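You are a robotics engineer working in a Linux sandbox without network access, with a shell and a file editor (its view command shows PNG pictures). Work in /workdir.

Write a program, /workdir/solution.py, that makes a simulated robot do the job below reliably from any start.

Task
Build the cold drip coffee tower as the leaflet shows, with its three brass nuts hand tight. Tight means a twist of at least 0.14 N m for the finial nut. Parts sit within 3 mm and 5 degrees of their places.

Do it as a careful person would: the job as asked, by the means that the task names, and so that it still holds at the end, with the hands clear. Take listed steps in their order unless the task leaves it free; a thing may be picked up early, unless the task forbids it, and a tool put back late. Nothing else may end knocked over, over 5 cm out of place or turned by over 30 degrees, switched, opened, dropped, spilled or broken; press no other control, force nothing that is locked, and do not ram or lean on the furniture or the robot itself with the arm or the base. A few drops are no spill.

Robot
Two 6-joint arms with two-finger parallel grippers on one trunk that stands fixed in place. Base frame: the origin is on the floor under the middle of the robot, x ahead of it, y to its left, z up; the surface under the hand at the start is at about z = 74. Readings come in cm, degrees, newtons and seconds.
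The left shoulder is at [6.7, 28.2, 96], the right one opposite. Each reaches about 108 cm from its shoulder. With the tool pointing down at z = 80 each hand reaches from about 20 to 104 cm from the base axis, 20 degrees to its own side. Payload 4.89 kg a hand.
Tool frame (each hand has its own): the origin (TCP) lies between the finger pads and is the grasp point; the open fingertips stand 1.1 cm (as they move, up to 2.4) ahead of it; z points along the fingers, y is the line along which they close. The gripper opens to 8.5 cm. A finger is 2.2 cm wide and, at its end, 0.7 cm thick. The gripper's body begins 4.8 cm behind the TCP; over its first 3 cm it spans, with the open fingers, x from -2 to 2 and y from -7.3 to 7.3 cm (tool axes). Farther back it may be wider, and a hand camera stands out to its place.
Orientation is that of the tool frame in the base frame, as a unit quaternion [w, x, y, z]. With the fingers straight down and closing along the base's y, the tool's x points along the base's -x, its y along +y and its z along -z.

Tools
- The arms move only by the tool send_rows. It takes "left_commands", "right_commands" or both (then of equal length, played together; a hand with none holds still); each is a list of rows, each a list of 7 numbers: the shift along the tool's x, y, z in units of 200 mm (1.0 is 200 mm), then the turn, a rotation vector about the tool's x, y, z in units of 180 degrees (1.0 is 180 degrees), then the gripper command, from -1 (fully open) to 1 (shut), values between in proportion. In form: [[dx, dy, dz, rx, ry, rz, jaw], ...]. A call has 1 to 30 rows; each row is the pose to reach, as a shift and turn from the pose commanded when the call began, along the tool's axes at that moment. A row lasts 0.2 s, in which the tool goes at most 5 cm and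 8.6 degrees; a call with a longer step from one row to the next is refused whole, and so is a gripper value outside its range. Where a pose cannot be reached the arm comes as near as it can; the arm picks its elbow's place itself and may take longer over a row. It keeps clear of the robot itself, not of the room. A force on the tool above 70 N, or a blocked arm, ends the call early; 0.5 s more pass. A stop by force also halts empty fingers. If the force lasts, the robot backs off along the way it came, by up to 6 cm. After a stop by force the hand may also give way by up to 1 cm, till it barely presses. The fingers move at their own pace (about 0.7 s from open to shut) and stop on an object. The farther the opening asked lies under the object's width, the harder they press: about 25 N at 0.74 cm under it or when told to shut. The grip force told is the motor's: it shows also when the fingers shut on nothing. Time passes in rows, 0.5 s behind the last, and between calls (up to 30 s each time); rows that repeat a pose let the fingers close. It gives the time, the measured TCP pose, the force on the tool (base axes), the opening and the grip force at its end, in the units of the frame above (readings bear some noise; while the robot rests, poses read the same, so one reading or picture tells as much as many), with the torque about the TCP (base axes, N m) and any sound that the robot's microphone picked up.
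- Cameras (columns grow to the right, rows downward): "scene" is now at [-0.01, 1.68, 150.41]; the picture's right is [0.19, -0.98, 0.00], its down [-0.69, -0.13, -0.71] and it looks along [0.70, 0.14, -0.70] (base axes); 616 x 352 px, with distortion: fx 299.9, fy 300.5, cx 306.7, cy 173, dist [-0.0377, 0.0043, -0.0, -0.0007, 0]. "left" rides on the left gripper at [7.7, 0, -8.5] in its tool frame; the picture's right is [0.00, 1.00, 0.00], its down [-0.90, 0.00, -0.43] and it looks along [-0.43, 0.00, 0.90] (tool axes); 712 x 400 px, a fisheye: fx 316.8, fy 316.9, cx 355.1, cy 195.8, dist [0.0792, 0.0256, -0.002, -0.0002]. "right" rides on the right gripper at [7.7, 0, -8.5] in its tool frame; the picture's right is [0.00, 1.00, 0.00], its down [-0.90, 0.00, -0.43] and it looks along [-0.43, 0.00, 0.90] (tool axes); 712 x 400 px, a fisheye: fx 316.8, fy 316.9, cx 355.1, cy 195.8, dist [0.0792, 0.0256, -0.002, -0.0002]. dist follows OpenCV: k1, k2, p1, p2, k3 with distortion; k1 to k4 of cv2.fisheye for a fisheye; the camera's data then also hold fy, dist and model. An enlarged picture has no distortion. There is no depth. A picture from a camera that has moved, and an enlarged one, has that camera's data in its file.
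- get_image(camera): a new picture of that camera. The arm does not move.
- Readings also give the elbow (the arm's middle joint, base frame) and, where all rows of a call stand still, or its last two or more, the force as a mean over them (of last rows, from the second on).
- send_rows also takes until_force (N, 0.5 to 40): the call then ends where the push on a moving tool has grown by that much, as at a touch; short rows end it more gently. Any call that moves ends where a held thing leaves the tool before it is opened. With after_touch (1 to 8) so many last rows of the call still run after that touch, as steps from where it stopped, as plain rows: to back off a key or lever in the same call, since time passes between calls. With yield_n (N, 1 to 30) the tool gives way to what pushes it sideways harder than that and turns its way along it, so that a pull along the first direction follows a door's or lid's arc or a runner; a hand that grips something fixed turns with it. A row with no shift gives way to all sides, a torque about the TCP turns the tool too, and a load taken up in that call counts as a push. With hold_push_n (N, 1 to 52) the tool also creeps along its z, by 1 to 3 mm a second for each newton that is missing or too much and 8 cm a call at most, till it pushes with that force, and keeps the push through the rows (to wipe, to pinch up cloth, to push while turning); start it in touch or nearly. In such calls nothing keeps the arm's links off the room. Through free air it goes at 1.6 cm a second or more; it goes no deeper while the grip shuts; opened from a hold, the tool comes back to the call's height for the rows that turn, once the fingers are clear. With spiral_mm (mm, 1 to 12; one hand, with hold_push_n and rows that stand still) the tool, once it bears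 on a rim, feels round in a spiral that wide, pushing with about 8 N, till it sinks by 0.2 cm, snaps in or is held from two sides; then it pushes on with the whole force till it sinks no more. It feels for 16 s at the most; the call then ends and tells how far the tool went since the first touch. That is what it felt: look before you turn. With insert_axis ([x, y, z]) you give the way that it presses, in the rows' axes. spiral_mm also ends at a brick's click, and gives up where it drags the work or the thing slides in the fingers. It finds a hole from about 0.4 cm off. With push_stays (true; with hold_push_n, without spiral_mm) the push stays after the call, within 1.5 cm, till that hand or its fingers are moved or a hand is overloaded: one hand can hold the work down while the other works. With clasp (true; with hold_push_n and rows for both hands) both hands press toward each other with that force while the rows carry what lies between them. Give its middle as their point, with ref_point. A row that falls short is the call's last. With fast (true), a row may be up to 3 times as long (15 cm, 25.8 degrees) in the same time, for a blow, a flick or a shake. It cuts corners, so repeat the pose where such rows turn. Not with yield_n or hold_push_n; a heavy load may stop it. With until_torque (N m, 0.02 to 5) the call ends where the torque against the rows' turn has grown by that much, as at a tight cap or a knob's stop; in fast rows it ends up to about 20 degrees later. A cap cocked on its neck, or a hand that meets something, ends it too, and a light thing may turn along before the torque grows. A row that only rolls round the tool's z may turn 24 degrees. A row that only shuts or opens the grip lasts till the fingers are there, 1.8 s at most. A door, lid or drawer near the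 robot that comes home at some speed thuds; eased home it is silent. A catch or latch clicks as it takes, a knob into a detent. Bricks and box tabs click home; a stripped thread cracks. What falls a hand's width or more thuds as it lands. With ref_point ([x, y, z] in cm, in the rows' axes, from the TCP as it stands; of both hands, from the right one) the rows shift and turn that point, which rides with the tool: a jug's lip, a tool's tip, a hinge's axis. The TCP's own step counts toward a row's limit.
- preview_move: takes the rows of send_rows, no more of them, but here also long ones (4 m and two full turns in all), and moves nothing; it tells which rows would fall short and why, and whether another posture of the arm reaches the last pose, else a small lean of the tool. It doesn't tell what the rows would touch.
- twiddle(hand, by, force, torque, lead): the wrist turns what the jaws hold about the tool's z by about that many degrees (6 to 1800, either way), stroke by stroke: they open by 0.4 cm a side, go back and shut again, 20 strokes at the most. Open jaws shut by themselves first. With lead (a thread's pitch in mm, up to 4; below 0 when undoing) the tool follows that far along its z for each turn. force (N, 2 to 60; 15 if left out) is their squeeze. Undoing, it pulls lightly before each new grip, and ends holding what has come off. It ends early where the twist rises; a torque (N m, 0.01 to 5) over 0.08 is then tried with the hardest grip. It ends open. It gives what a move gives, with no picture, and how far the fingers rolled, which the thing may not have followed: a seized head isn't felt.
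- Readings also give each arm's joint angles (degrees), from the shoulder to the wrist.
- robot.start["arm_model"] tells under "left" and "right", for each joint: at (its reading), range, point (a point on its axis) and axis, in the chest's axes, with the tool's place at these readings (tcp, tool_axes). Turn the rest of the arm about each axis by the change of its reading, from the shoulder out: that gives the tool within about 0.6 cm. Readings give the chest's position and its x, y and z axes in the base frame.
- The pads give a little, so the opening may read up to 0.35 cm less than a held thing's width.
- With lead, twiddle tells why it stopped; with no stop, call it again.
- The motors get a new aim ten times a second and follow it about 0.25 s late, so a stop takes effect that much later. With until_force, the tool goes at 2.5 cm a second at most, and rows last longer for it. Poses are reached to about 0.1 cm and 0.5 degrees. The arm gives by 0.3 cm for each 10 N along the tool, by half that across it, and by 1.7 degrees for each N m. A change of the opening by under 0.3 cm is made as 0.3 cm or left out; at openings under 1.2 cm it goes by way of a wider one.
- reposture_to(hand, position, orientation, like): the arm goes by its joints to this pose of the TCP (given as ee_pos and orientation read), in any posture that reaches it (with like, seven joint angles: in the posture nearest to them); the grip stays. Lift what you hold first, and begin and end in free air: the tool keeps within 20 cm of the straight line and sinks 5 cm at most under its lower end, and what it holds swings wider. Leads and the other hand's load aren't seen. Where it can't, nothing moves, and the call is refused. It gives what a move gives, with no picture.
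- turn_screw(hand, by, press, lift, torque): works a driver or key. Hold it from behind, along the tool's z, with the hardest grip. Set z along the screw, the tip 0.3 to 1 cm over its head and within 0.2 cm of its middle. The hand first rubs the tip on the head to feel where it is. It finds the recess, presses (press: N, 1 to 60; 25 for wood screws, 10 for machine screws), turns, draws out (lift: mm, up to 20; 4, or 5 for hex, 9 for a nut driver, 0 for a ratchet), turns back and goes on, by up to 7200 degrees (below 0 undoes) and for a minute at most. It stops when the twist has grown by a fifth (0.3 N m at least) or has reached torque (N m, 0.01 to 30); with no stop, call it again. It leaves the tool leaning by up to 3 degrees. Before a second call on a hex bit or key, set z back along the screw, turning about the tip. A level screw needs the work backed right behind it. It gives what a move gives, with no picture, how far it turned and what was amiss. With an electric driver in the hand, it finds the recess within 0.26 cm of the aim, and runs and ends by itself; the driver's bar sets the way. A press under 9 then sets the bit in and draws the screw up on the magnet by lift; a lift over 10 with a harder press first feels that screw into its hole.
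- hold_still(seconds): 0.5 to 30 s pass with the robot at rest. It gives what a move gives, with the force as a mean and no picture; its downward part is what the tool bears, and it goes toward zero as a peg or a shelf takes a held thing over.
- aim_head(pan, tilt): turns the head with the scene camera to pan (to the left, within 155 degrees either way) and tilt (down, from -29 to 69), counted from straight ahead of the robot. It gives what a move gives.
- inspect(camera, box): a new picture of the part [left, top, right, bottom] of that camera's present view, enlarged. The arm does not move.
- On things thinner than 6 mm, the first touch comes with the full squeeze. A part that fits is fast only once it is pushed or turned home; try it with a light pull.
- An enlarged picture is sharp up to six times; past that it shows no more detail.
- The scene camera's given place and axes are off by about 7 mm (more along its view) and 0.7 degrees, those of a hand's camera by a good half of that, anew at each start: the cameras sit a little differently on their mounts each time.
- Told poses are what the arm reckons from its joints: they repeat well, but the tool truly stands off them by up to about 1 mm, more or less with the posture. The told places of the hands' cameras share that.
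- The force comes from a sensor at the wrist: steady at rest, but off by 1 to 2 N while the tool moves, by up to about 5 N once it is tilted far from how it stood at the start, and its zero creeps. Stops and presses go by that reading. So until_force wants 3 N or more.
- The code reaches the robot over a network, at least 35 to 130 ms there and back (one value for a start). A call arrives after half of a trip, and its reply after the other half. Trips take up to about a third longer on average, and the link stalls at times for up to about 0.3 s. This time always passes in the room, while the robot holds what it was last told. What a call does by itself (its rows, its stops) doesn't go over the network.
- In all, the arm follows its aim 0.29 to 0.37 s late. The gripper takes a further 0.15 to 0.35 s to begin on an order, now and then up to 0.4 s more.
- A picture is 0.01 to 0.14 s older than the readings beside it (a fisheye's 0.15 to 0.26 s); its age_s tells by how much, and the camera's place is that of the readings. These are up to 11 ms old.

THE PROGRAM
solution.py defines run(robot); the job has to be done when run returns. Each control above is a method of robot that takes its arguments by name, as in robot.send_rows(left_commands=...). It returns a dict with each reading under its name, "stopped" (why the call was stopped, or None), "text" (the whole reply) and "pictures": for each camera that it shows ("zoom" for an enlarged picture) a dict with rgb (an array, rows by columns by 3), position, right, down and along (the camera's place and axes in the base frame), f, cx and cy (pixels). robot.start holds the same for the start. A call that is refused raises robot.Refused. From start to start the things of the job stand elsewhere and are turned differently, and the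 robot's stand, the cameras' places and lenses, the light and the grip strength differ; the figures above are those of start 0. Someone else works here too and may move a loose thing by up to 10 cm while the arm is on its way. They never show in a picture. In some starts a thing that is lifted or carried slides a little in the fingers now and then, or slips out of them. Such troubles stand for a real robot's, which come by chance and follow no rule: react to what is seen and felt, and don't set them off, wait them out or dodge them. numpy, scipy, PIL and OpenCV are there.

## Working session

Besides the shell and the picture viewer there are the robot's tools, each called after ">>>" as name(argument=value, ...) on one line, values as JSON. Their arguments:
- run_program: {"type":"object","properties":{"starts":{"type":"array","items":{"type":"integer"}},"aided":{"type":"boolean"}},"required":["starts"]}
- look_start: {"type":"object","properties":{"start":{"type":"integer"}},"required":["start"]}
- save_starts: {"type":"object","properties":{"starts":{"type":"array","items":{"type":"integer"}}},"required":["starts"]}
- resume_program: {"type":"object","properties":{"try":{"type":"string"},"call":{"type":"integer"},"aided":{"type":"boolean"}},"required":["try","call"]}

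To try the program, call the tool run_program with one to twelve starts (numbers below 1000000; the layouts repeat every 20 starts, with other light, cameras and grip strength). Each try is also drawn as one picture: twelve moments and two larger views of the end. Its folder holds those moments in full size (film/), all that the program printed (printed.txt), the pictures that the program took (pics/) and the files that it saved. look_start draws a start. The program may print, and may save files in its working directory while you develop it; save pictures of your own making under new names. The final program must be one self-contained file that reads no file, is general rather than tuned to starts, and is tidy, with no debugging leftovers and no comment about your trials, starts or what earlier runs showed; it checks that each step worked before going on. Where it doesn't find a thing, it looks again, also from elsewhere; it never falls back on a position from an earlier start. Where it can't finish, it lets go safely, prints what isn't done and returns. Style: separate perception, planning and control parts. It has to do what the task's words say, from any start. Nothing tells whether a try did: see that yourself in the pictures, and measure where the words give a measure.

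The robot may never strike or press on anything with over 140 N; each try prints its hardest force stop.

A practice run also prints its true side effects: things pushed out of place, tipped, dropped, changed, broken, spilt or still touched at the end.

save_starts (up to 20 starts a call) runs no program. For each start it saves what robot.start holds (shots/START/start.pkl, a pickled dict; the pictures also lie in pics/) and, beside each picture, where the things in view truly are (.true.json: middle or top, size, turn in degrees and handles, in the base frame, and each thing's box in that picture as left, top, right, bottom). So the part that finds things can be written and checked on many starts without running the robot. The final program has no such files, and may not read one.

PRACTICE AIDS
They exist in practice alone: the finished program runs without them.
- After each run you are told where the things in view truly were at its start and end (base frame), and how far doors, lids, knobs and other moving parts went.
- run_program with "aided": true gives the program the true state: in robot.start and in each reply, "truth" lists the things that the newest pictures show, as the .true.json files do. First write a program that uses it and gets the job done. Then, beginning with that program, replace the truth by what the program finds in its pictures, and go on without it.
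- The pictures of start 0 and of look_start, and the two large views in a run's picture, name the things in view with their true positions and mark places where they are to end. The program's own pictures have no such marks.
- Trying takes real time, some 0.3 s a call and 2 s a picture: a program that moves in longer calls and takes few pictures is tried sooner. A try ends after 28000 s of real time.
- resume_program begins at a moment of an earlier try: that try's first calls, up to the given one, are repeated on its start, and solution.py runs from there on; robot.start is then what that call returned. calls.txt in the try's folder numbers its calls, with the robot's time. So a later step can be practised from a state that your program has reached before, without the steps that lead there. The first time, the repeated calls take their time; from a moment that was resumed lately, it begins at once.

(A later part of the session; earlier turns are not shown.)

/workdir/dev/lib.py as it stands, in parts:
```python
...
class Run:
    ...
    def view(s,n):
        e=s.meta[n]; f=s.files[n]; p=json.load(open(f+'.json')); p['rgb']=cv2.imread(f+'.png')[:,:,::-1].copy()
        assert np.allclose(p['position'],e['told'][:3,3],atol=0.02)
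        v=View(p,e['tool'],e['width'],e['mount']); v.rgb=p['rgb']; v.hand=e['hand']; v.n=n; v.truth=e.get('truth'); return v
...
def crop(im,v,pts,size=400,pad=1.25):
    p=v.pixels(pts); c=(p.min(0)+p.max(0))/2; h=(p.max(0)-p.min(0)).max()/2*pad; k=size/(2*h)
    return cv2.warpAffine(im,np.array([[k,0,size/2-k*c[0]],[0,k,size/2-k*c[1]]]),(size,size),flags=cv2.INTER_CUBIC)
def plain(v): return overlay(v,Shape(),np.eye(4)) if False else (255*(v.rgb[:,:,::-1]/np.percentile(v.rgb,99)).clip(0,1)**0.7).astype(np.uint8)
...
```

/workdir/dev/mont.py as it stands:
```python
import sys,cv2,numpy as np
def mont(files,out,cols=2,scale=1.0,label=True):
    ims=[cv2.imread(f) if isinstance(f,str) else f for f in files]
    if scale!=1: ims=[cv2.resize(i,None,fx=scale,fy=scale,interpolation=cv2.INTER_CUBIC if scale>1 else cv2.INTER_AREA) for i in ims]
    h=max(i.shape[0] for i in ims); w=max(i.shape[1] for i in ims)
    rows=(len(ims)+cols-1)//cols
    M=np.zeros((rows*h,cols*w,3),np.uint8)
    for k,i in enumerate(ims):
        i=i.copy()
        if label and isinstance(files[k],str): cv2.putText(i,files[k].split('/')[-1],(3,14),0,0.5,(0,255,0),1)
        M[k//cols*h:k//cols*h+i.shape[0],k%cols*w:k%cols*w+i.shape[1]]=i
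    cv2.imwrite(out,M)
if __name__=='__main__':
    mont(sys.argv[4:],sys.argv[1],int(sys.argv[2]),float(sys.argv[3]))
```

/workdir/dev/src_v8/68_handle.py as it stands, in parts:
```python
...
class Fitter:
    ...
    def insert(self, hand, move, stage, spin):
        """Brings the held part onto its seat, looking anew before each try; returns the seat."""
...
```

```bash
cd /workdir; cat dev/src/70_job.py dev/src/58_steps.py
```

```text
# ======================================================================================
# The job
# ======================================================================================

MOST_REPEATS = 6


class Job:
    """Works through the leaflet, and plans anew after each setback."""

    def __init__(self, robot):
        self.room = Room({name: Arm(robot.start, name) for name in HANDS})
        self.hands = Hands(robot, self.room)
        self.scout = Scout(self.hands, self.room)
        self.fitter = Fitter(self.hands, self.scout, self.room)
        self.stage_of, self.lost = {}, []

    @property
    def stages(self):
        """The stages that are left."""
        done = [stage for thing, stage in self.stage_of.items()
                if thing.built_in and (thing.tight or thing.kind != "nut")]
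        return [stage for stage in LEAFLET if stage not in done]

    def shed(self):
        """Stands whatever is held on the table."""
        for hand in self.hands:
            if hand.move:
                self.fitter.set_down(hand, shedding_move(self.room, hand.move))

    def seek(self, thing):
        if thing.kind == "foot" and self.stages == LEAFLET:
            thing.built_in = False
        if thing.built_in:
            if not self.scout.confirm_from_elsewhere(thing, 2.0):
                raise Mishap(f"the tower's {thing.kind} can't be found")
            return
        self.scout.find_again(thing, perches_under(self.room, self.stages, thing))
        stage = stud_under(self.room, self.stages, thing)
        if stage:
            # A nut that has dropped squarely onto its stud stays there: a pull on it would lift its column.
            thing.pose, thing.leans, thing.built_in = seat_of(self.room, stage), False, True
            self.stage_of[thing] = stage

    def site_foot(self):
        """One step toward having the foot where the arms reach the tower's top."""
        tow = plan_tow(self.room, self.room.foot)
        if tow is None:
            self.room.foot.built_in = True
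            return
        if tow.in_the_way:
            move = first_of(freeing_move(self.room, part, keep_off=tow.path) for part in tow.in_the_way)
        else:
            move = drawing_move(self.room, tow.post, tow.leg)
        if move is None:
            raise Mishap("no arm can draw the foot nearer")
        if tow.in_the_way:
            self.fitter.park(move)
        else:
            self.fitter.draw(move, tow.leg)

    def work_on_stage(self):
        """Fits the next part, or makes that possible."""
        move, stage = next_move(self.room, self.stages)
        if stage:
            self.stage_of[move.thing] = stage
            self.fitter.fit(move, stage)
        elif move:
            self.fitter.park(move)
        else:
            part = self.room.of_kind(self.stages[0].kind)[0]
            shunt = shunting_move(self.room, part)
            if shunt:
                self.fitter.draw(*shunt)
            raise Setback(f"no arm found a way to fit the {part.kind}", part)

    def advance(self):
        self.shed()
        slack = [nut for nut in self.room.of_kind("nut", built_in=True) if not nut.tight]
        if self.lost:
            self.seek(self.lost[0])
            del self.lost[0]
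        elif not self.room.foot.built_in:
            self.site_foot()
        elif slack:
            self.fitter.tighten(slack[0])
        else:
            self.work_on_stage()

    def build(self):
        self.scout.take_stock()
        setbacks = Counter()
        while self.stages:
            try:
                self.advance()
            except Setback as setback:
                print("Setback:", setback)
                setbacks[str(setback)] += 1
                if setbacks[str(setback)] > MOST_REPEATS:
                    raise Mishap("the same setback comes again and again") from setback
                if setback.thing and setback.thing not in self.lost:
                    self.lost.append(setback.thing)

    def leave(self):
        """Lets go of everything and takes the hands clear."""
        self.shed()
        for hand in self.hands:
            if hand.opening < hand.width - 0.3:
                hand.grip(hand.width + RELEASE_OPENING)
            self.hands.send_home(hand)


def run(robot):
    job = Job(robot)
    for part in (job.build, job.leave):
        try:
            part()
        except (Mishap, Setback, robot.Refused) as trouble:
            print("Stopped:", trouble)
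    if job.stages:
        print("Not done:", ", ".join(stage.kind for stage in job.stages))
    else:
        print("The tower stands, with its three nuts tight.")


@dataclass(eq=False)
class Stage:
    """A part, its pose over the foot or the topmost shelf, and how deep it engages what bears it."""
    kind: str
    base: str
    offset: np.ndarray
    depth: float

    @property
    def hover(self):
        return hover_height(self.kind, self.depth)


# A nut's seat is where its thread begins to bite, this high over the shelf.
THREAD_RUN = 0.57
LEAFLET = [
    Stage("carafe", "foot", shift(z=2), 0.5),
    Stage("funnel", "foot", shift(z=9.08), 0.9),
    *[Stage("long column", "foot", post @ shift(z=2), 1.5) for post in POSTS],
    Stage("shelf", "foot", shift(z=13.8), 2.7),
    Stage("filter holder", "shelf", shift(z=-0.3), 1.5),
    Stage("filter disc", "shelf", shift(z=1.6), 1.2),
    Stage("barrel", "shelf", shift(z=2.0), 0.8),
    Stage("spreader", "shelf", shift(z=7.08), 0.7),
    *[Stage("studded column", "shelf", post @ shift(z=1.2), 1.5) for post in POSTS],
    Stage("shelf", "shelf", shift(z=11.2), 2.4),
    *[Stage("nut", "shelf", post @ shift(z=1.2 + THREAD_RUN), 1.2 - THREAD_RUN) for post in POSTS],
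    Stage("valve", "shelf", shift(z=-0.2), 1.4),
    Stage("water glass", "shelf", shift(z=1.6), 1.6),
    Stage("lid", "shelf", shift(z=9.8), 0.8),
]


def base_of(room, stage):
    """The foot or shelf that a stage is measured from."""
    bases = room.of_kind(stage.base, built_in=True) or room.of_kind(stage.base)
    return max(bases, key=lambda thing: thing.pose[2, 3])


def seat_of(room, stage):
    return level(base_of(room, stage).pose) @ stage.offset


def with_stages(room, stages):
    """The room as it will be once these stages stand."""
    for stage in stages:
        room = room.imagined(added=[Thing(stage.kind, seat_of(room, stage), built_in=True)])
    return room


def due(stages):
    """The stages that may be done next, in any order."""
    return list(itertools.takewhile(lambda stage: stage.kind == stages[0].kind, stages))


def rescuing_move(room, stages):
    """A move that fetches a part which the next stages would put out of the arms' reach, or None."""
    soon = room.imagined(room.loose_parts(), [Thing(stage.kind, seat_of(room, stage)) for stage in due(stages)])
    waits = {stage.kind: stages[:max(index, len(due(stages)))] for index, stage in enumerate(stages) if index}

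    def is_safe(then, parked):
        return can_pick(with_stages(then, waits[parked.kind]), parked, (0, 15))

    return first_of(freeing_move(room, part, is_safe) for part in room.loose_parts()
                    if part.kind in waits and not can_pick(soon.imagined(added=[part]), part))


def perches_under(room, stages, thing):
    """The seats, and the rims over them, on which a part may have landed that slipped at its pose."""
    near = [stage for stage in due(stages) if stage.kind == thing.kind and apart(seat_of(room, stage), thing.pose) < 9]
    return [shift(z=height) @ seat_of(room, stage) for stage in near for height in (0, stage.depth)]


def stud_under(room, stages, thing):
    """The stage whose stud a nut sits on upright, or None."""
    return next((stage for stage in due(stages) if stage.kind == thing.kind == "nut" and tilt_of(thing.pose) < 8
                 and np.linalg.norm(place_of(thing.pose - seat_of(room, stage))) < 0.45), None)


def next_move(room, stages):
    """The next move for the stages that are left, if there is one, and the stage that it fits, unless it parks."""
    righting = first_of(freeing_move(room, part) for part in room.loose_parts() if part.lying)
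    move = righting or rescuing_move(room, stages)
    if move:
        return move, None
    now, parts = due(stages), room.of_kind(stages[0].kind)
    fits = [(fitting_move(room, part, seat_of(room, stage), stage.hover), stage) for stage in now for part in parts]
    if any(move for move, _ in fits):
        return min((fit for fit in fits if fit[0]), key=lambda fit: fit[0].cost)
    seat, hover = seat_of(room, now[0]), now[0].hover
    for plan, part in itertools.product((parking_move, freeing_move), parts):
        move = plan(room, part, lambda then, parked: fitting_move(then, parked, seat, hover))
        if move:
            return move, None
    return None, None
```

```bash
cd /workdir; cat dev/src/60_hand.py dev/src/65_scout.py
```

```text
# ======================================================================================
# Control
# ======================================================================================

ROW_UNITS = np.repeat([20.0, 180.0], 3)
ROWS_A_CALL = 30
TOUCH = 4.0


def paced(tools, stride):
    """Poses for rows along a way: they start and end softly and shift by the stride at most."""
    steps = np.array([step_values(inverse(a) @ b) for a, b in zip(tools, tools[1:])])
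    lengths = np.maximum(np.linalg.norm(steps[:, :3], axis=1) / stride, np.linalg.norm(steps[:, 3:], axis=1) / 7)
    marks = np.r_[0, np.cumsum(lengths + 1e-6)]
    if marks[-1] < 0.01:
        return [tools[-1]]
    pace = np.arange(1, math.ceil(marks[-1]) + 4)
    pace = np.minimum(np.minimum(pace, pace[::-1]), 4)
    places = np.interp(np.cumsum(pace) / pace.sum() * marks[-1], marks, np.arange(len(tools)))
    firsts = np.minimum(places.astype(int), len(tools) - 2)
    return [between(tools[first], tools[first + 1], place - first) for first, place in zip(firsts, places)]


class Hand:
    """One arm's moves, its gripper and its camera.

    While the hand holds a thing, move is the move under way and hold is the thing's pose in the tool's frame.
    """

    def __init__(self, robot, name):
        self.robot, self.name, self.reply = robot, name, robot.start
        self.opening, self.move, self.hold = WIDE_OPEN, None, None
        self.lens, self.mount = robot.start["pictures"][name], np.eye(4)
        self.camera = inverse(self.tool) @ camera_pose(self.lens)

    def reading(self, what):
        return np.array(self.reply[f"{self.name}_{what}"], float)

    @property
    def tool(self):
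        pose = shift(*self.reading("ee_pos"))
        pose[:3, :3] = Rotation.from_quat(np.roll(self.reading("orientation"), -1)).as_matrix()
        return pose

    @property
    def width(self):
        return float(self.reading("width"))

    def send(self, tools, **options):
        """Plays a row for each tool pose; returns why that was stopped, or None."""
        jaw, origin = float(np.clip(1 - 2 * self.opening / WIDE_OPEN, -1, 1)), self.tool
        for first in range(0, len(tools), ROWS_A_CALL):
            some = tools[first:first + ROWS_A_CALL]
            rows = [[*map(float, step_values(inverse(origin) @ tool) / ROW_UNITS), jaw] for tool in some]
            self.reply, origin = self.robot.send_rows(**{f"{self.name}_commands": rows}, **options), some[-1]
            if self.reply["stopped"]:
                break
        if self.move:
            self.check_hold()
        return self.reply["stopped"]

    def check_hold(self):
        """Lets the held thing's pose ride along, and raises a setback if it has slipped out."""
        thing, grasp = self.move.thing, self.move.grasp
        thing.pose = self.tool @ self.hold
        if self.width < grasp.width - grasp.slack - 0.2:
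            self.move = None
            raise Setback(f"the {thing.kind} slipped out of the fingers", thing)

    def follow(self, legs, stride):
        """Goes through free air along legs of tool poses, and comes to rest."""
        tools = [tool for leg in legs for tool in paced(leg, stride)]
        stop = self.send(tools + tools[-1:] * 2)
        if stop and self.move:
            self.send([self.tool] * 3)
        if stop:
            raise Setback(stop)

    def glide(self, *goals, stride=1.5):
        """Goes straight to one goal after the other."""
        self.follow(list(zip((self.tool, *goals), goals)), stride)

    def feel(self, goal, stride):
        """Goes straight toward a goal, but no farther than to a touch; returns why it stopped."""
        count = math.ceil(max(np.linalg.norm(place_of(goal - self.tool)) / stride, 1))
        return self.send([between(self.tool, goal, share) for share in np.linspace(0, 1, count + 1)[1:]] + [goal],
                         until_force=TOUCH)

    def roll(self, angles, **options):
        """Turns the tool about its axis through these angles, clockwise for a nut; returns why it stopped."""
        return self.send(self.tool @ turns(2, np.array(angles, float)), **options)

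    def twist(self, torque):
        """Gives a nut a short turn and opens; tells whether the twist rose to the torque."""
        self.reply = self.robot.twiddle(hand=self.name, by=90, lead=1.0, torque=torque)
        self.opening = self.width
        return "torque" in (self.reply["stopped"] or "")

    def grip(self, opening):
        self.opening = min(opening, WIDE_OPEN)
        self.send([self.tool])

    def zoom(self, box):
        picture = self.robot.inspect(camera=self.name, box=[int(side) for side in box])["pictures"]["zoom"]
        return View(picture, self.tool, self.width, self.mount)

    def look(self, points):
        """An enlarged picture that takes in these points."""
        lens = self.lens
        x, y, z = carry(inverse(self.tool @ self.mount @ self.camera), points).T
        angle = np.arctan2(np.hypot(x, y), z)
        bent = angle * np.polyval([*lens["dist"][::-1], 1], angle ** 2)
        pixels = lens["f"] * bent[:, None] * unit(np.c_[x, y]) + (lens["cx"], lens["cy"])
        size = np.array(lens["rgb"].shape[1::-1])
        low, high = np.clip(pixels.min(0) - 8, 0, size - 20), np.clip(pixels.max(0) + 8, 20, size)
        return self.zoom([*low, *high])


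class Hands:
    """Both hands, and their ways through the room. One works while the other waits at home."""

    def __init__(self, robot, room):
        self.named, self.room = {name: Hand(robot, name) for name in HANDS}, room

    def __iter__(self):
        return iter(self.named.values())

    def travel(self, hand, goal):
        """Takes a hand, and the thing that it holds, to a pose."""
        if not self.room.things:
            legs = [self.room.arms[hand.name].sweep(hand.tool, goal)]
        elif hand.move:
            held = hand.move.thing
            legs = self.room.imagined([held]).route(hand.name, hand.tool, goal, hand.width,
                                                    carry(inverse(hand.tool), held.outline(80)))
        else:
            legs = self.room.route(hand.name, hand.tool, goal, max(hand.opening, hand.width))
        if legs is None:
            raise Setback(f"the {hand.name} arm finds no free way")
        hand.follow(legs, 4.0)

    def send_home(self, hand):
        if apart(hand.tool, HOMES[hand.name]) > 2:
            self.travel(hand, HOMES[hand.name])

    def turn_to(self, name):
        """The hand of this name, with the other one out of its way."""
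        self.send_home(self.named[HANDS[name == "left"]])
        return self.named[name]

    def reach(self, name, goal):
        hand = self.turn_to(name)
        self.travel(hand, goal)
        return hand


# Each station is a hand, the y of its camera and its yaw.
SURVEYS = (
    (("left", 58, -90), ("left", 42, 90), ("left", 22, 90),
     ("right", 0, -90), ("right", -20, -90), ("right", -38, 90)),
    (("right", -46, -90), ("right", -28, 90), ("right", -8, 90),
     ("left", 12, -90), ("left", 32, -90), ("left", 52, 90)),
)
# The share of a thing's edges that a close picture has to show: the foot is dark and the glass is faint.
SEEN, CLEARLY_SEEN, GLIMPSED = 0.48, 0.8, 0.22
# From above, these look much the same any way up.
EASILY_MISTAKEN = ("nut", "funnel", "filter holder", "filter disc", "spreader", "valve", "lid")
FAINTLY_SEEN = {"foot": GLIMPSED, "water glass": 0.3}


class Scout:
    """Takes the hands' cameras round, and keeps the model of the room true to what they show."""

    def __init__(self, hands, room):
        self.hands, self.room = hands, room

    def post(self, name, tool):
        """Brings a hand to a pose, with its fingers out of the picture."""
        hand = self.hands.reach(name, tool)
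        hand.grip(WIDE_OPEN)
        return hand

    def survey(self, stations):
        """Pictures of the whole table, each with the hand that took it."""
        pictures = []
        for name, y, yaw in stations:
            tool = shift(83, y, 116) @ pointing_down(yaw, -12) @ shift(*-CAMERA_PLACE)
            if not self.room.things or self.room.is_free(name, tool):
                hand = self.post(name, tool)
                pictures.append((hand, hand.zoom([155, 0, 555, 240])))
        return pictures

    def calibrate(self, foot):
        """Finds how each camera sits on its mount, from views of the foot; tells whether that worked."""
        for name in HANDS[::-1]:
            near, far = (self.room.outlooks(name, carry(foot.pose, 2 * UP[None]), distance) for distance in (28, 42))
            tools = diverse(near, 3) + diverse(far[::-1], 2)
            views = [self.hands.reach(name, tool).look(foot.outline()) for tool in tools]
            mount, seen = camera_mount(views, foot, (1.5, 1.0, 0.6, 0.4, 0.25, 0.15, 0.1, 0.07))
            if seen.score < 0.45:
                return False
            self.hands.named[name].mount, foot.pose = mount, seen.pose
        return True

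    def take_stock(self):
        """Finds every part, looking again from elsewhere while one is missing."""
        pictures, calibrated, missing = [], False, ["foot"]
        for stations in SURVEYS * 2:
            pictures = (pictures if calibrated else []) + self.survey(stations)
            views = [view for _, view in pictures]
            if not calibrated:
                large = large_things(views, slack=0.9)
                self.room.furnish(large, TableMap(views, large))
                calibrated = any(self.calibrate(foot) for foot in self.room.of_kind("foot"))
            if calibrated:
                for hand, view in pictures:
                    view.remount(hand.mount)
                things = large_things(views)
                things += small_things(views, things)
                self.room.furnish(things, TableMap(views, things))
                missing = Counter(LARGE_STOCK + SMALL_STOCK) - Counter(thing.kind for thing in things)
                if not missing:
                    return
        raise Mishap("can't find the " + " and the ".join(missing))

    def screens_round(self, thing):
        return screens_of(other for other in self.room.things
                          if other is not thing and apart(other.pose, thing.pose) < 14)

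    def confirm(self, view, thing, within):
        """Whether a picture shows a thing near its pose; if so, notes where exactly it stands."""
        screens = self.screens_round(thing)
        seen = standing(view, thing, within, screens)
        if thing.kind in EASILY_MISTAKEN and not thing.built_in and seen.score < CLEARLY_SEEN:
            other = tumbled(view, thing, screens)
            seen = other if other.score > seen.score + 0.08 else seen
        found = seen.score > FAINTLY_SEEN.get(thing.kind, SEEN)
        if found:
            thing.pose = seen.pose
        return found

    def views_round(self, name, points, distance, count, screens=NO_SCREENS):
        """Pictures of some points by one hand, from one side after another."""
        for tool in diverse(self.room.outlooks(name, points, distance, screens), count):
            yield self.post(name, tool).look(points)

    def nearer_first(self, pose):
        return sorted(HANDS, key=lambda name: apart(self.room.arms[name].base, pose))

    def close_ups(self, thing, count):
        """Pictures of a thing from near by, or from farther off where the hands have no room."""
        screens, rounds = self.screens_round(thing), itertools.product((24, 36), self.nearer_first(thing.pose))
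        views = (view for distance, name in rounds
                 for view in self.views_round(name, thing.outline(), distance, 2, screens))
        return itertools.islice(views, count)

    def confirm_from_elsewhere(self, thing, within, count=4):
        return any(self.confirm(view, thing, within) for view in self.close_ups(thing, count))

    def searches(self, last, perches):
        """Rounds of pictures, each with its area: under a last known pose, round the foot, and the whole table."""
        feet = [thing.pose for thing in self.room.things if thing.kind == "foot"]
        spots = [(np.r_[last[:2, 3], perch[2, 3]], 13, 32) for perch in perches[:1]]
        for place, radius, distance in spots + [(np.r_[pose[:2, 3], TABLE_Z], 20, 40) for pose in (last, *feet)]:
            views = []
            for name in self.nearer_first(shift(*place)):
                views += self.views_round(name, place + ring(radius, 0), distance, 3)
                yield views, (place[:2] - 22, place[:2] + 22)
        for stations in SURVEYS:
            yield [view for _, view in self.survey(stations)], WORK_AREA

    def find_again(self, thing, perches):
        """Looks for a thing that was moved or has fallen, and checks each likely place from near by."""
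        others = [other for other in self.room.things if other is not thing]
        self.room.things, checked = others, []
        for views, area in self.searches(thing.pose, perches):
            likely = (guess for guess in strayed(views, thing.kind, others, self.room.table, area, perches)
                      if not any(alike(guess.pose, pose, 0.4, 6) for pose in checked))
            for guess in itertools.islice(likely, 3):
                checked.append(guess.pose)
                thing.pose, thing.leans, self.room.things = guess.pose, guess.leans, others + [thing]
                if self.confirm_from_elsewhere(thing, 1.0, 2) and not is_known(thing, others):
                    self.room.table.revise(views, others, thing)
                    self.room.extend_to(thing)
                    return
                self.room.things = others
        raise Mishap(f"the {thing.kind} can't be found")
```

```bash
cd /workdir; sed -n 380,412p runs/042_start75/calls.txt | cut -c1-330; grep -n "" runs/042_start75/debug.txt | tail -60 | cut -c1-220
```

```text
380 988.3 s send_rows
381 991.1 s send_rows
382 992.4 s send_rows
383 995.0 s send_rows
384 995.1 s inspect
385 1001.8 s send_rows
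386 1003.1 s send_rows
387 1003.2 s inspect
388 1005.1 s send_rows
389 1006.2 s send_rows
390 1009.8 s send_rows
391 1012.3 s send_rows
392 1013.8 s send_rows
393 1015.5 s send_rows
394 1021.9 s send_rows
395 1023.6 s send_rows
396 1027.3 s send_rows
397 1028.8 s send_rows
398 1030.0 s send_rows
399 1031.5 s send_rows
400 1034.2 s send_rows
401 1039.1 s send_rows
402 1040.8 s send_rows
403 1040.8 s inspect
404 1047.5 s send_rows
405 1048.6 s send_rows
406 1049.5 s send_rows
407 1049.5 s inspect
408 1055.2 s send_rows
409 1056.1 s send_rows
410 1056.2 s inspect
411 1068.5 s send_rows
412 1069.4 s send_rows
221:   carry#350 t=916.0 [93. 37. 89.] [87. 24. 89.] [ 87.  24. 108.] [ 71.   9. 108.]
222:   held#351 shelf slip [ 0.04 -0.04 -0.05 -0.07  0.04 -0.15] score 0.75
223:   feel#353 free off [-0.   -0.01  0.02] F [ 0.  -0.1 -1.8] T [0.01 0.05 0.03]
224:   feel#355 touch off [-0.01 -0.02  2.45] F [-0.4  0.4  0.2] T [-0.04 -0.03  0.02]
225:   proud 0.46 side [ 0.   -0.01]
226:   feel#357 touch off [-0.02 -0.04  2.46] F [-0.5  0.2  0.1] T [-0.02 -0.05  0.02]
227:   peck 0.47 at [74.06  9.11 99.47]
228:   feel#359 touch off [0.   0.02 2.46] F [-0.3 -0.3  0.3] T [-0.03 -0.04 -0.01]
229:   peck 0.45 at [74.02  9.28 99.45]
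230:   feel#361 touch off [ 0.02 -0.07  2.45] F [ 0.1  0.  -0.6] T [-0.06  0.05  0.01]
231:   peck 0.45 at [73.94  9.2  99.45]
232:   feel#363 touch off [0.04 0.01 2.46] F [ 1.2  0.2 -0.1] T [-0.06  0.11  0.01]
233:   peck 0.46 at [73.9   9.18 99.46]
234:   feel#365 touch off [-0.02  0.02  2.43] F [ 0.3  0.  -0.4] T [-0.03  0.02  0.01]
235:   peck 0.43 at [73.9   9.09 99.43]
236:   see#368 shelf at [73.94  9.13 98.97] moved [-0.03 -0.05 -0.03] rot [ 0.27 -0.06  0.06] score 0.84
237:[368 t=955 cpu=55] FIT nut left pitch 15 from [85.6  44.94 74.  ] to [ 71.21  14.75 100.77]
238:   see#371 nut at [85.6  44.84 74.  ] moved [-0.  -0.1  0. ] rot [ 0. -0. -0.] score 1.00
239:   feel#373 free off [-0.02  0.   -0.01] F [ 1.3 -0.3 -0.7] T [0.04 0.14 0.06]
240:   grip 1.10 -> 2.12 25N F [ 0.7 -0.3 -0.6]
241:   carry#376 t=982.2 [80. 26. 80.] [ 80.  26. 108.] [ 71.  15. 108.]
242:   held#377 nut slip [ 0.04  0.04  0.03  0.   -0.28 -0.  ] score 0.65
243:   see#377 shelf* at [73.92  9.19 99.  ] moved [-0.01  0.06  0.  ] rot [-0.    0.   -0.19] score 0.70
244:   feel#379 free off [ 0.01 -0.03 -0.02] F [ 0.   0.6 -1.1] T [-0.11 -0.01  0.02]
245:   feel#381 touch off [-0.03 -0.05  2.01] F [ 0.3 -0.1 -0.1] T [-0.06 -0.01  0.02]
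246:   proud 0.01 side [-0.01 -0.05]
247:   see#384 nut* at [ 71.26  14.8  100.77] moved [ 0.04 -0.02  0.  ] rot [-0. -0. -0.] score 0.97
248:[384 t=995] TIGHTEN [ 71.26  14.8  100.77]
249:   see#387 nut* at [ 71.31  14.83 100.77] moved [0.05 0.03 0.  ] rot [ 0.  0. -0.] score 0.92
250:   feel#391 free off [-0.01  0.03  0.02] F [ 0.1  0.7 -0.2] T [-0.12  0.    0.02]
251:   grip 1.10 -> 2.21 23N F [ 0.   0.6 -0.1]
252:   stroke#394 259 False at [ 71.28  14.83 102.92] F [-0.4 -0.9  9.6] T [-0.07 -0.1   0.04]
253:   feel#397 free off [ 0.02 -0.01 -0.12] F [-0.7  0.5 -0.7] T [-0.12  0.   -0.01]
254:!! Setback: the nut has come off its stud
255:   search nut from [ 71.31  14.83 100.77]
256:   strayed nut [403, 407, 410] cpu=63 ['at [ 71.16  14.69 101.5 ] tilt 0 score 0.39', 'at [ 71.09  14.7  102.07] tilt 0 score 0.38', 'at [ 71.21  14.73 101.88] tilt 3~ score 0.38']
257:   see#413 nut at [ 71.18  14.68 100.2 ] moved [ 0.02 -0.01  0.  ] rot [-0.  0. -0.] score 0.60
258:   tumbled#413 at [ 71.18  14.68 101.52] tilt 0 score 0.65
259:[413 t=1069 cpu=65] FIT nut left pitch 0 from [ 71.18  14.68 100.2 ] to [ 71.21  14.82 100.77]
260:   see#415 nut at [ 71.39  14.62 100.2 ] moved [ 0.22 -0.06  0.  ] rot [-0.  0. -0.] score 0.66
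261:   tumbled#415 at [ 71.38  14.64 101.52] tilt 0 score 0.66
262:   feel#417 free off [ 0.05 -0.01 -0.05] F [-0.5  0.7 -0.7] T [-0.1  -0.09  0.01]
263:   grip 1.10 -> 2.12 22N F [-0.3  0.4 -0.8]
264:   carry#420 t=1089.5 [ 71.  15. 108.] [ 71.  15. 108.]
265:   held#421 nut slip [-0.1   0.03 -0.03  0.    0.53 -0.  ] score 0.44
266:   see#421 shelf* at [73.67  9.09 99.  ] moved [-0.25 -0.1  -0.  ] rot [-0.    0.   -0.03] score 0.12
267:   see#421 shelf* at [73.35  9.57 99.  ] moved [-0.57  0.37  0.  ] rot [0.   0.   1.43] score 0.15
268:!! Setback: the shelf isn't where it should be
269:   STOP 422 send_rows stopped in row 20 (left hand): the held thing left the tool; the commanded pose is now the measured one
270:!! Setback: the nut slipped out of the fingers
271:!! Setback: the left arm finds no free way
272:!! Setback: the left arm finds no free way
273:!! Setback: the left arm finds no free way
274:!! Setback: the left arm finds no free way
275:!! Setback: the left arm finds no free way
276:!! Setback: the left arm finds no free way
277:!! Setback: the left arm finds no free way
278:!! Stopped: the same setback comes again and again
279:!! Stopped: the left arm finds no free way
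280:!! Not done: nut, nut, nut, valve, water glass, lid
```

```bash
cd /workdir; cat dev/debug.py | head -120; cat dev/lib.py | head -60
```

```text
# ---- development hooks
import pickle as _pk, time as _time, traceback as _tb, base64 as _b64, zlib as _zl
np.set_printoptions(suppress=True, precision=2, linewidth=200)
_LOG = []
_state = {"n": 0, "t": 0, "t0": _time.process_time()}
_print = print
_sv = step_values
_RESUME = None


def _p(*a):
    with open("debug.txt", "a") as f: _print(*a, file=f)


def print(*a):
    _p("!!", *a)
    _print(_state["n"], *[str(x)[:110] for x in a], flush=True)


def _wrap(owner, name, after=None, before=None):
    inner = getattr(owner, name) if not isinstance(owner, dict) else owner[name]

    def outer(*a, **k):
        if before: before(*a, **k)
        r = inner(*a, **k)
        if after: after(r, *a, **k)
        return r
    if isinstance(owner, dict): owner[name] = outer
    else: setattr(owner, name, outer)


class _Spy:
    def __init__(s, robot):
        s.r, s.start, s.Refused = robot, robot.start, robot.Refused

    def __getattr__(s, name):
        def call(**k):
            r = getattr(s.r, name)(**k)
            _state["n"] += 1
            if r.get("truth"): _state["truth"] = r["truth"]
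            _state["t"] = r.get("time_s", _state.get("t"))
            if r.get("stopped") and "as was asked" not in r["stopped"]: _p("   STOP", _state["n"], name, r["stopped"])
            extra = [l for l in r["text"].split("\n") if not l.startswith(("left_", "right_", "time_s", "chest", "head pan", "stopped", "truth", "left joints", "right joints"))]
            if extra and name != "inspect": _p("   TEXT", _state["n"], " | ".join(extra)[:330])
            return r
        return call


def _zoomed(view, hand, box):
    view.n = _state["n"]
    _LOG.append(dict(what="view", n=view.n, hand=hand.name, tool=view.tool, width=hand.width, mount=hand.mount,
                     told=view.told, truth=_state.pop("truth", None)))


def _things(me=None):
    return [(t.kind, t.pose, t.built_in, t is me) for t in _state["b"].room.things]


def _stood(r, view, thing, within, screens=()):
    if _state.get("tumbling"): return
    d = _sv(r.pose @ inverse(thing.pose))
    _LOG.append(dict(what="standing", n=view.n, kind=thing.kind, prior=thing.pose, pose=r.pose, score=r.score, within=within,
                     built=thing.built_in, things=_things(thing)))
    _p(f"   see#{view.n} {thing.kind}{'*' * thing.built_in} at {place_of(r.pose)} moved {place_of(r.pose - thing.pose)} rot {d[3:]} score {r.score:.2f}")


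def _tumbled(r, view, thing, screens):
    _state["tumbling"] = False
    _LOG.append(dict(what="tumbled", n=view.n, kind=thing.kind, prior=thing.pose, pose=r.pose, score=r.score, things=_things(thing)))
    _p(f"   tumbled#{view.n} at {r.middle} tilt {tilt_of(r.pose):.0f} score {r.score:.2f}")


def _held(r, view, kind, grip):
    d = _sv(inverse(view.tool) @ r.pose @ inverse(grip))
    _LOG.append(dict(what="held", n=view.n, kind=kind, prior=view.tool @ grip, pose=r.pose, score=r.score))
    _p(f"   held#{view.n} {kind} slip {d} score {r.score:.2f}")


def _mounted(r, views, foot, *a):
    _LOG.append(dict(what="mount", ns=[v.n for v in views], prior=foot.pose, mount=r[0], pose=r[1].pose))
    _p(f"   mount {[v.n for v in views]} {_sv(shift(*-CAMERA_PLACE) @ r[0] @ shift(*CAMERA_PLACE))} foot {place_of(r[1].pose)} {yaw_of(r[1].pose):.2f} score {r[1].score:.2f}")


def _strayed(r, views, kind, known, table, area, perches):
    _LOG.append(dict(what="strayed", ns=[v.n for v in views], kind=kind, area=area, things=_things(), poses=[t.pose for t in r], perches=perches))
    _p(f"   strayed {kind} {[v.n for v in views]} cpu={_time.process_time() - _state['t0']:.0f}", [f"at {t.middle} tilt {tilt_of(t.pose):.0f}{'~' * t.leans} score {t.score:.2f}" for t in r[:3]])


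def _felt(r, hand, goal, stride):
    _p(f"   feel#{_state['n']} {'touch' if r else 'free'} off {place_of(hand.tool - goal)} F {hand.reading('contact_force')} T {hand.reading('ft_torque')}")


def _gripped(r, hand, opening):
    if hand.reading('grasp_force') > 3 or opening < hand.width - 0.2: _p(f"   grip {opening:.2f} -> {hand.width:.2f} {hand.reading('grasp_force'):.0f}N F {hand.reading('contact_force')}")


def _moving(b, move, stage=None):
    _p(f"[{_state['n']} t={_state['t']:.0f} cpu={_time.process_time() - _state['t0']:.0f}] {'FIT' if stage else 'PARK'} {move.thing.kind} {move.hand} pitch {move.grasp.pitch} from {place_of(move.thing.pose)} to {place_of(move.seat)}")


def _followed(r, hand, legs, stride=4.0):
    d = _sv(inverse(legs[-1][-1]) @ hand.tool)
    if hand.move and stride > 3: _p(f"   carry#{_state['n']} t={_state['t']}", " ".join(str(place_of(leg[-1]).round()) for leg in legs))
    if np.abs(d[:3]).max() > 0.4 or np.abs(d[3:]).max() > 1.0: _p(f"   follow#{_state['n']} miss {d}")


def _save(job):
    if any(h.move for h in job.hands): return
    th = job.room.things
    table = {k: v for k, v in vars(job.room.table).items() if k in ("top", "clutter")}
    _LOG.append(dict(what="state", n=_state["n"], blob=_zl.compress(_pk.dumps(dict(
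        things=[(t.kind, t.pose, t.score, t.built_in, t.tight) for t in th], back=job.room.back, table=table,
        stage_of={th.index(t): LEAFLET.index(s) for t, s in job.stage_of.items()}, lost=[th.index(t) for t in job.lost],
        hands={h.name: (None, h.opening, h.mount, h.camera, {k: (v if k != "rgb" else v.shape) for k, v in h.lens.items()}) for h in job.hands},
        bases={k: a.base for k, a in job.room.arms.items()})))))


def _restore(job, blob):
import glob,pickle,sys,time,json
sys.path.insert(0,'/workdir/dev')
from mont import mont
for f in sorted(glob.glob('/workdir/dev/src/*.py')): exec(compile(open(f).read(),f,'exec'))
np.set_printoptions(suppress=True,precision=3,linewidth=200)
def load(run): return pickle.load(open(glob.glob(f'/workdir/runs/{run}*/log.pkl')[0],'rb'))
def tool_of(r,h):
    w,x,y,z=r[h+'_orientation']; T=shift(*r[h+'_ee_pos']); T[:3,:3]=Rotation.from_quat([x,y,z,w]).as_matrix(); return T
def view_of(p,mount=np.eye(4)):
    v=View(p,tool_of(p['pose'],p['hand']),p['pose'][p['hand']+'_width'],mount); v.hand=p['hand']; v.raw=p; v.rgb=p['rgb']; return v
def overlay(v,shape,pose,screens=NO_SCREENS,im=None,col=(0,255,0),gain=True,r=3):
    if im is None:
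        im=v.rgb[:,:,::-1].copy()
        if gain: im=(255*(im/np.percentile(im,99)).clip(0,1)**0.7).astype(np.uint8)
    e=seen_edges(shape.at(pose),v.eye,screens)
    for a,b in v.pixels(e[:,:3]):
        if abs(a)<5000 and abs(b)<5000: cv2.circle(im,(int(round(a*4)),int(round(b*4))),r,col,-1,cv2.LINE_AA,2)
    return im
def survey_log(s): return pickle.load(open(glob.glob(f'/workdir/runs/01[23]_start{s}/log.pkl')[0],'rb'))
def start_of(s): return pickle.load(open(f'/workdir/shots/{s}/start.pkl','rb'))
NAMES={'tower foot':'foot','tower shelf':'shelf','carafe funnel':'funnel','amber grounds barrel':'barrel','drip spreader':'spreader','drip valve':'valve'}
def truth_of(s):
    return [dict(t,name=NAMES.get(t['name'],t['name'])) for t in json.load(open(f'/workdir/shots/{s}/pics/000_scene.true.json'))['things']]
def plan_view(views,k=5,z=74.5):
    X,Y=np.meshgrid(np.arange(120,52,-1/k),np.arange(84,-62,-1/k),indexing='ij')
    P=np.stack([X,Y,np.full_like(X,z)],-1); out=np.zeros(X.shape+(3,),np.uint8); best=np.full(X.shape,1e9)
    for v in views:
        px=v.pixels(P); d=np.abs(Y-v.eye[1]); d[sample(v.clear,px)<0.5]=1e9
        im=(255*(v.rgb/np.percentile(v.rgb.reshape(-1,3),75,axis=0)*0.7).clip(0,1)).astype(np.uint8)
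        w=cv2.remap(im,px.astype(np.float32),None,cv2.INTER_AREA); m=d<best; out[m]=w[m]; best[m]=d[m]
    return out[:,:,::-1].copy()
def true_pose(t):
    c=t['centre']; P=shift(c[0],c[1],t['foot_top_z'][0])@turn(z=t['yaw'])
    if t['name']=='foot': P=P@inverse(FOOT_MIDDLE)
    if t['name']=='shelf': P=shift(c[0],c[1],c[2]-0.6)@turn(z=t['yaw'])@inverse(SHELF_MIDDLE)
    return P
class Run:
    def __init__(s,run,start):
        s.dir=f'/workdir/runs/{run:03d}_start{start}'; s.log=pickle.load(open(s.dir+'/log.pkl','rb'))
        s.meta={e['n']:e for e in s.log if e['what']=='view'}
        s.files=dict(zip(s.meta,sorted((f[:-4] for f in glob.glob(s.dir+'/pics/*_zoom.png')),key=lambda f:int(f.split('/')[-1].split('_')[0]))[-len(s.meta):]))
    def view(s,n):
        e=s.meta[n]; f=s.files[n]; p=json.load(open(f+'.json')); p['rgb']=cv2.imread(f+'.png')[:,:,::-1].copy()
        assert np.allclose(p['position'],e['told'][:3,3],atol=0.02)
        v=View(p,e['tool'],e['width'],e['mount']); v.rgb=p['rgb']; v.hand=e['hand']; v.n=n; v.truth=e.get('truth'); return v
    def fits(s,what,kind=None): return [e for e in s.log if e['what']==what and kind in (None,e.get('kind'))]
def crop(im,v,pts,size=400,pad=1.25):
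    p=v.pixels(pts); c=(p.min(0)+p.max(0))/2; h=(p.max(0)-p.min(0)).max()/2*pad; k=size/(2*h)
    return cv2.warpAffine(im,np.array([[k,0,size/2-k*c[0]],[0,k,size/2-k*c[1]]]),(size,size),flags=cv2.INTER_CUBIC)
def plain(v): return overlay(v,Shape(),np.eye(4)) if False else (255*(v.rgb[:,:,::-1]/np.percentile(v.rgb,99)).clip(0,1)**0.7).astype(np.uint8)
def stock_views(R,which=None):
    mounts={R.meta[n]['hand']:R.meta[n]['mount'] for n in R.meta}
    first=min(e['n'] for e in R.log if e['what']=='state')
    vs=[R.view(n) for n in R.meta if n<=first and abs(R.meta[n]['told'][2,3]-116)<0.3 and abs(R.meta[n]['told'][0,3]-83)<0.3]
    for v in vs: v.remount(mounts[v.hand])
    return vs
import zlib
def room_at(R,n=None):
    """the planner's room from the last saved state at or before call n"""
    e=[e for e in R.log if e['what']=='state' and (n is None or e['n']<=n)][-1]; s=pickle.loads(zlib.decompress(e['blob']))
```

```bash
cd /workdir; cat dev/src/10_models.py | sed -n 1,186p | grep -n -i -A8 "nut" | head -60; grep -n "NUT_GRASP" -B2 -A6 dev/src/50_grasp.py | head -80; sed -n 1,75p dev/src/50_grasp.py
```

```text
5:TABLE, BLACK, WALNUT, BEECH, BRASS, AMBER, GLASS, STEEL, CHINA = range(9)
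6-
7-
8-class Shape:
9-    """What a camera can see of a solid: points on its edges and faces, and its triangles.
10-
11-    An edge row holds a point, the edge's direction, the normals of its two faces and
12-    whether it is sharp. A face row holds a point, its normal, its material and its area.
13-    """
--
128:    shape = slab(14.4, 13, 0, 1.2, WALNUT).at(SHELF_MIDDLE)
129-    shape.faces = shape.faces[np.hypot(shape.faces[:, 0], shape.faces[:, 1]) > 2.3]
130-    return shape + circle(2.07, 1.2) + total(rectangle(-0.59, -0.59, 0.59, 0.59, 1.2).at(post) for post in POSTS)
131-
132-
133-SHAPES = {
134-    "foot": foot_shape(),
135-    "shelf": shelf_shape(),
136:    "long column": slab(2, 2, 0, 11.8, WALNUT) + tenon(11.8, 14.5, WALNUT),
137:    "studded column": (slab(2, 2, 0, 10, WALNUT) + tenon(10, 11.2, BRASS)
138-                       + lathe([(0.3, 11.2), (0.3, 12.3), (0.22, 12.4), (0, 12.4)], BRASS)),
139-    "carafe": (lathe([(0, 0), (3.8, 0.05), (3.8, 3), (2.38, 5.95)], GLASS)
140-               + lathe([(2.38, 7.3), (2.38, 7.95), (2.05, 7.95), (2.05, 7.3)], GLASS)
141-               + lathe([(2.38, 5.95), (2.6, 5.95), (2.6, 7.3), (2.38, 7.3), (2.38, 5.95)], BEECH)),
142-    "funnel": lathe([(0, 0), (1.85, 0), (1.97, 0.12), (1.97, 0.9), (2.7, 0.9), (2.7, 2), (2.4, 2),
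143-                     (0.5, 0.9), (0.5, 0)], CHINA),
144-    "filter holder": lathe([(0, 0), (1.82, 0), (1.97, 0.15), (1.97, 1.5), (3, 1.55), (3, 3.08), (2.77, 3.1),
145-                            (2.65, 2.98), (2.65, 1.9), (0.4, 1.9), (0.3, 1.4)], BLACK) + circle(3.01, 1.9, False),
--
151:    "nut": (lathe([(0, 0), (1.08, 0.02), (1.08, 1.4), (1.06, 1.7), (1, 1.9), (0.695, 2.38), (0, 2.6)], BRASS)
152-            + circle(1.095, 1.4, False)),
153-    "valve": lathe([(0, 0), (1.82, 0), (1.97, 0.15), (1.97, 1.4), (2.5, 1.45), (2.5, 1.78), (2.25, 1.8),
154-                    (2.25, 3.38), (2, 3.4), (1.89, 3.3), (1.89, 1.8), (0.3, 1.8), (0.2, 1.4)], BRASS),
155-    "water glass": lathe([(0, 0), (1.78, 0), (1.78, 1.8), (2.95, 2.95), (2.95, 9), (2.64, 9), (2.64, 2.95)], GLASS),
156-    "lid": (lathe([(0, 0), (2.4, 0), (2.52, 0.12), (2.52, 0.8), (2.85, 0.8), (2.95, 0.9), (2.95, 1.3),
157:                   (2.85, 1.4), (0, 1.4)], WALNUT) + lathe([(0.8, 1.4), (0.8, 2.6), (0.6, 2.8), (0, 2.8)], BRASS)),
158-}
159-SHAPES["rack"] = slab(15.6, 11, 0, 1, BEECH)
160-SHAPES["full rack"] = SHAPES["rack"] + total(SHAPES[kind].at(seat) for kind, seat in RACK_SEATS)
161-
162-
163-CAMERA_PLACE = np.array([7.7, 0.0, -8.5])
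164-WIDE_OPEN = 8.5
165-
71-
72-
73:NUT_GRASP = pinch(np.eye(4), *GRIPS["nut"][:2], 0, 0)
74-
75-
76-def lying_pinch(kind, pitch, along, low=0.15):
77-    """A grasp on a part that has tumbled: the fingertips go past its axis, but stay so high over the table."""
78-    width, sine, cosine = LYING_GRIPS[kind][0], abs(math.sin(math.radians(pitch))), math.cos(math.radians(pitch))
79-    past = min(1.1, (width / 2 - low - 1.1 * abs(cosine)) / max(sine, 0.1))
--
203-    """The hand that is best placed to turn a nut on its stud, with its wrist going round."""
204-    def effort(hand):
205:        tool = nut.pose @ NUT_GRASP.tool
206-        tools = tool @ turns(2, room.arms[hand].angles(tool)[5] + either_way(140, 20))
207:        return room.effort(hand, np.array([tools, shift(z=4) @ tools]), NUT_GRASP.width + RELEASE_OPENING, nut).sum()
208-
209-    hand = min(HANDS, key=effort)
210-    if np.isinf(effort(hand)):
211-        raise Mishap("no arm can turn the nut")
212-    return hand
213-


# For each kind: its width between the pads, the height of the fingertips on it, the greatest pitch.
GRIPS = {
    "carafe": (5.2, 5.6, 52), "funnel": (5.4, 0.2, 45), "filter holder": (6.0, 1.62, 52),
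    "filter disc": (1.2, 0.55, 45), "barrel": (5.2, 2.8, 52), "spreader": (5.4, 0.35, 45), "nut": (2.2, 0.12, 45),
    "valve": (4.5, 1.9, 52), "water glass": (5.9, 5.5, 52), "lid": (1.6, 1.5, 45),
    "long column": (2.0, 8.0, 30), "studded column": (2.0, 6.2, 30),
}
# For each kind that has tumbled: its width, the height on its axis where it is taken, and the lowest and highest such.
LYING_GRIPS = {
    "carafe": (5.2, 6.6, 6.6, 6.6), "funnel": (5.4, 0.45, 0.45, 0.45), "filter holder": (6.0, 1.55, 1.55, 1.55),
    "filter disc": (5.15, 0.2, 0.2, 0.2), "barrel": (5.2, 3.0, 1.5, 4.3), "spreader": (5.4, 0.15, 0.15, 0.15),
    "nut": (2.2, 1.1, 0.4, 1.1), "valve": (5.0, 1.6, 1.6, 1.6), "water glass": (5.9, 5.5, 4.0, 7.0),
    "lid": (5.9, 1.1, 1.1, 1.1), "long column": (2.0, 7.5, 0.5, 11.3), "studded column": (2.0, 6.0, 0.5, 9.5),
}
PITCHES = (0, 15, -15, 30, -30, 38, -38, 45, -45, 52, -52)
LYING_PITCHES, STEEPEST = (38, 45, 52, 60, 90, 105, 120, 128, 135, 180), 66
SPARE_OPENING, RELEASE_OPENING = 1.4, 0.9


@dataclass
class Grasp:
    """The tool's pose in a part's frame, and what goes with it."""
    tool: np.ndarray
    width: float
    pitch: float
    back_off: float
    slack: float = 0.4
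    spare: float = SPARE_OPENING

    @property
    def gape(self):
        """The opening with which the fingers go in."""
        return self.width + self.spare

    @property
    def squeeze(self):
        """The opening to ask for a firm hold."""
        return self.width - self.slack - 0.7

    def holds(self, width):
        """Whether the fingers' opening fits a hold on the part."""
        return -self.slack < width - self.width < 0.35


@dataclass
class Move:
    """How a hand takes a thing to a seat. The spin is a turn of the thing that doesn't show."""
    thing: Thing
    hand: str
    grasp: Grasp
    spin: np.ndarray
    seat: np.ndarray
    cost: float

    @property
    def taking(self):
        return self.thing.pose @ self.spin @ self.grasp.tool

    def over_seat(self, height):
        return shift(z=height) @ self.seat @ self.grasp.tool


def pinch(frame, width, low, pitch, top):
    """A grasp across the frame's y, with the fingertips at the height low."""
    sine, cosine = abs(math.sin(math.radians(pitch))), math.cos(math.radians(pitch))
    pads = shift(z=low + 0.38 + 0.72 * (sine + cosine)) @ pointing_down(0, pitch)
    tool = pads @ shift(z=1.1 - finger_reach(width))
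    return Grasp(frame @ tool, width, pitch, max(7.0, top - low + 3))


NUT_GRASP = pinch(np.eye(4), *GRIPS["nut"][:2], 0, 0)
```

```bash
cd /workdir; cat > /tmp/v75.py <<'E'
import sys; sys.path.insert(0,'/workdir/dev')
from lib import *
R=Run(42,75)
ims=[]
pts=np.array([71.25,14.8,101.5])+2.5*np.array([[1,1,1],[-1,-1,-1],[1,-1,1],[-1,1,-1.]])
for n in (384,387,403,407,410,413,415,421):
    v=R.view(n); ims.append(crop(plain(v),v,pts,300,1.0))
cv2.imwrite('/tmp/a.png',np.vstack([np.hstack(ims[:4]),np.hstack(ims[4:])]))
E
python /tmp/v75.py
```

```text
(no output)
```

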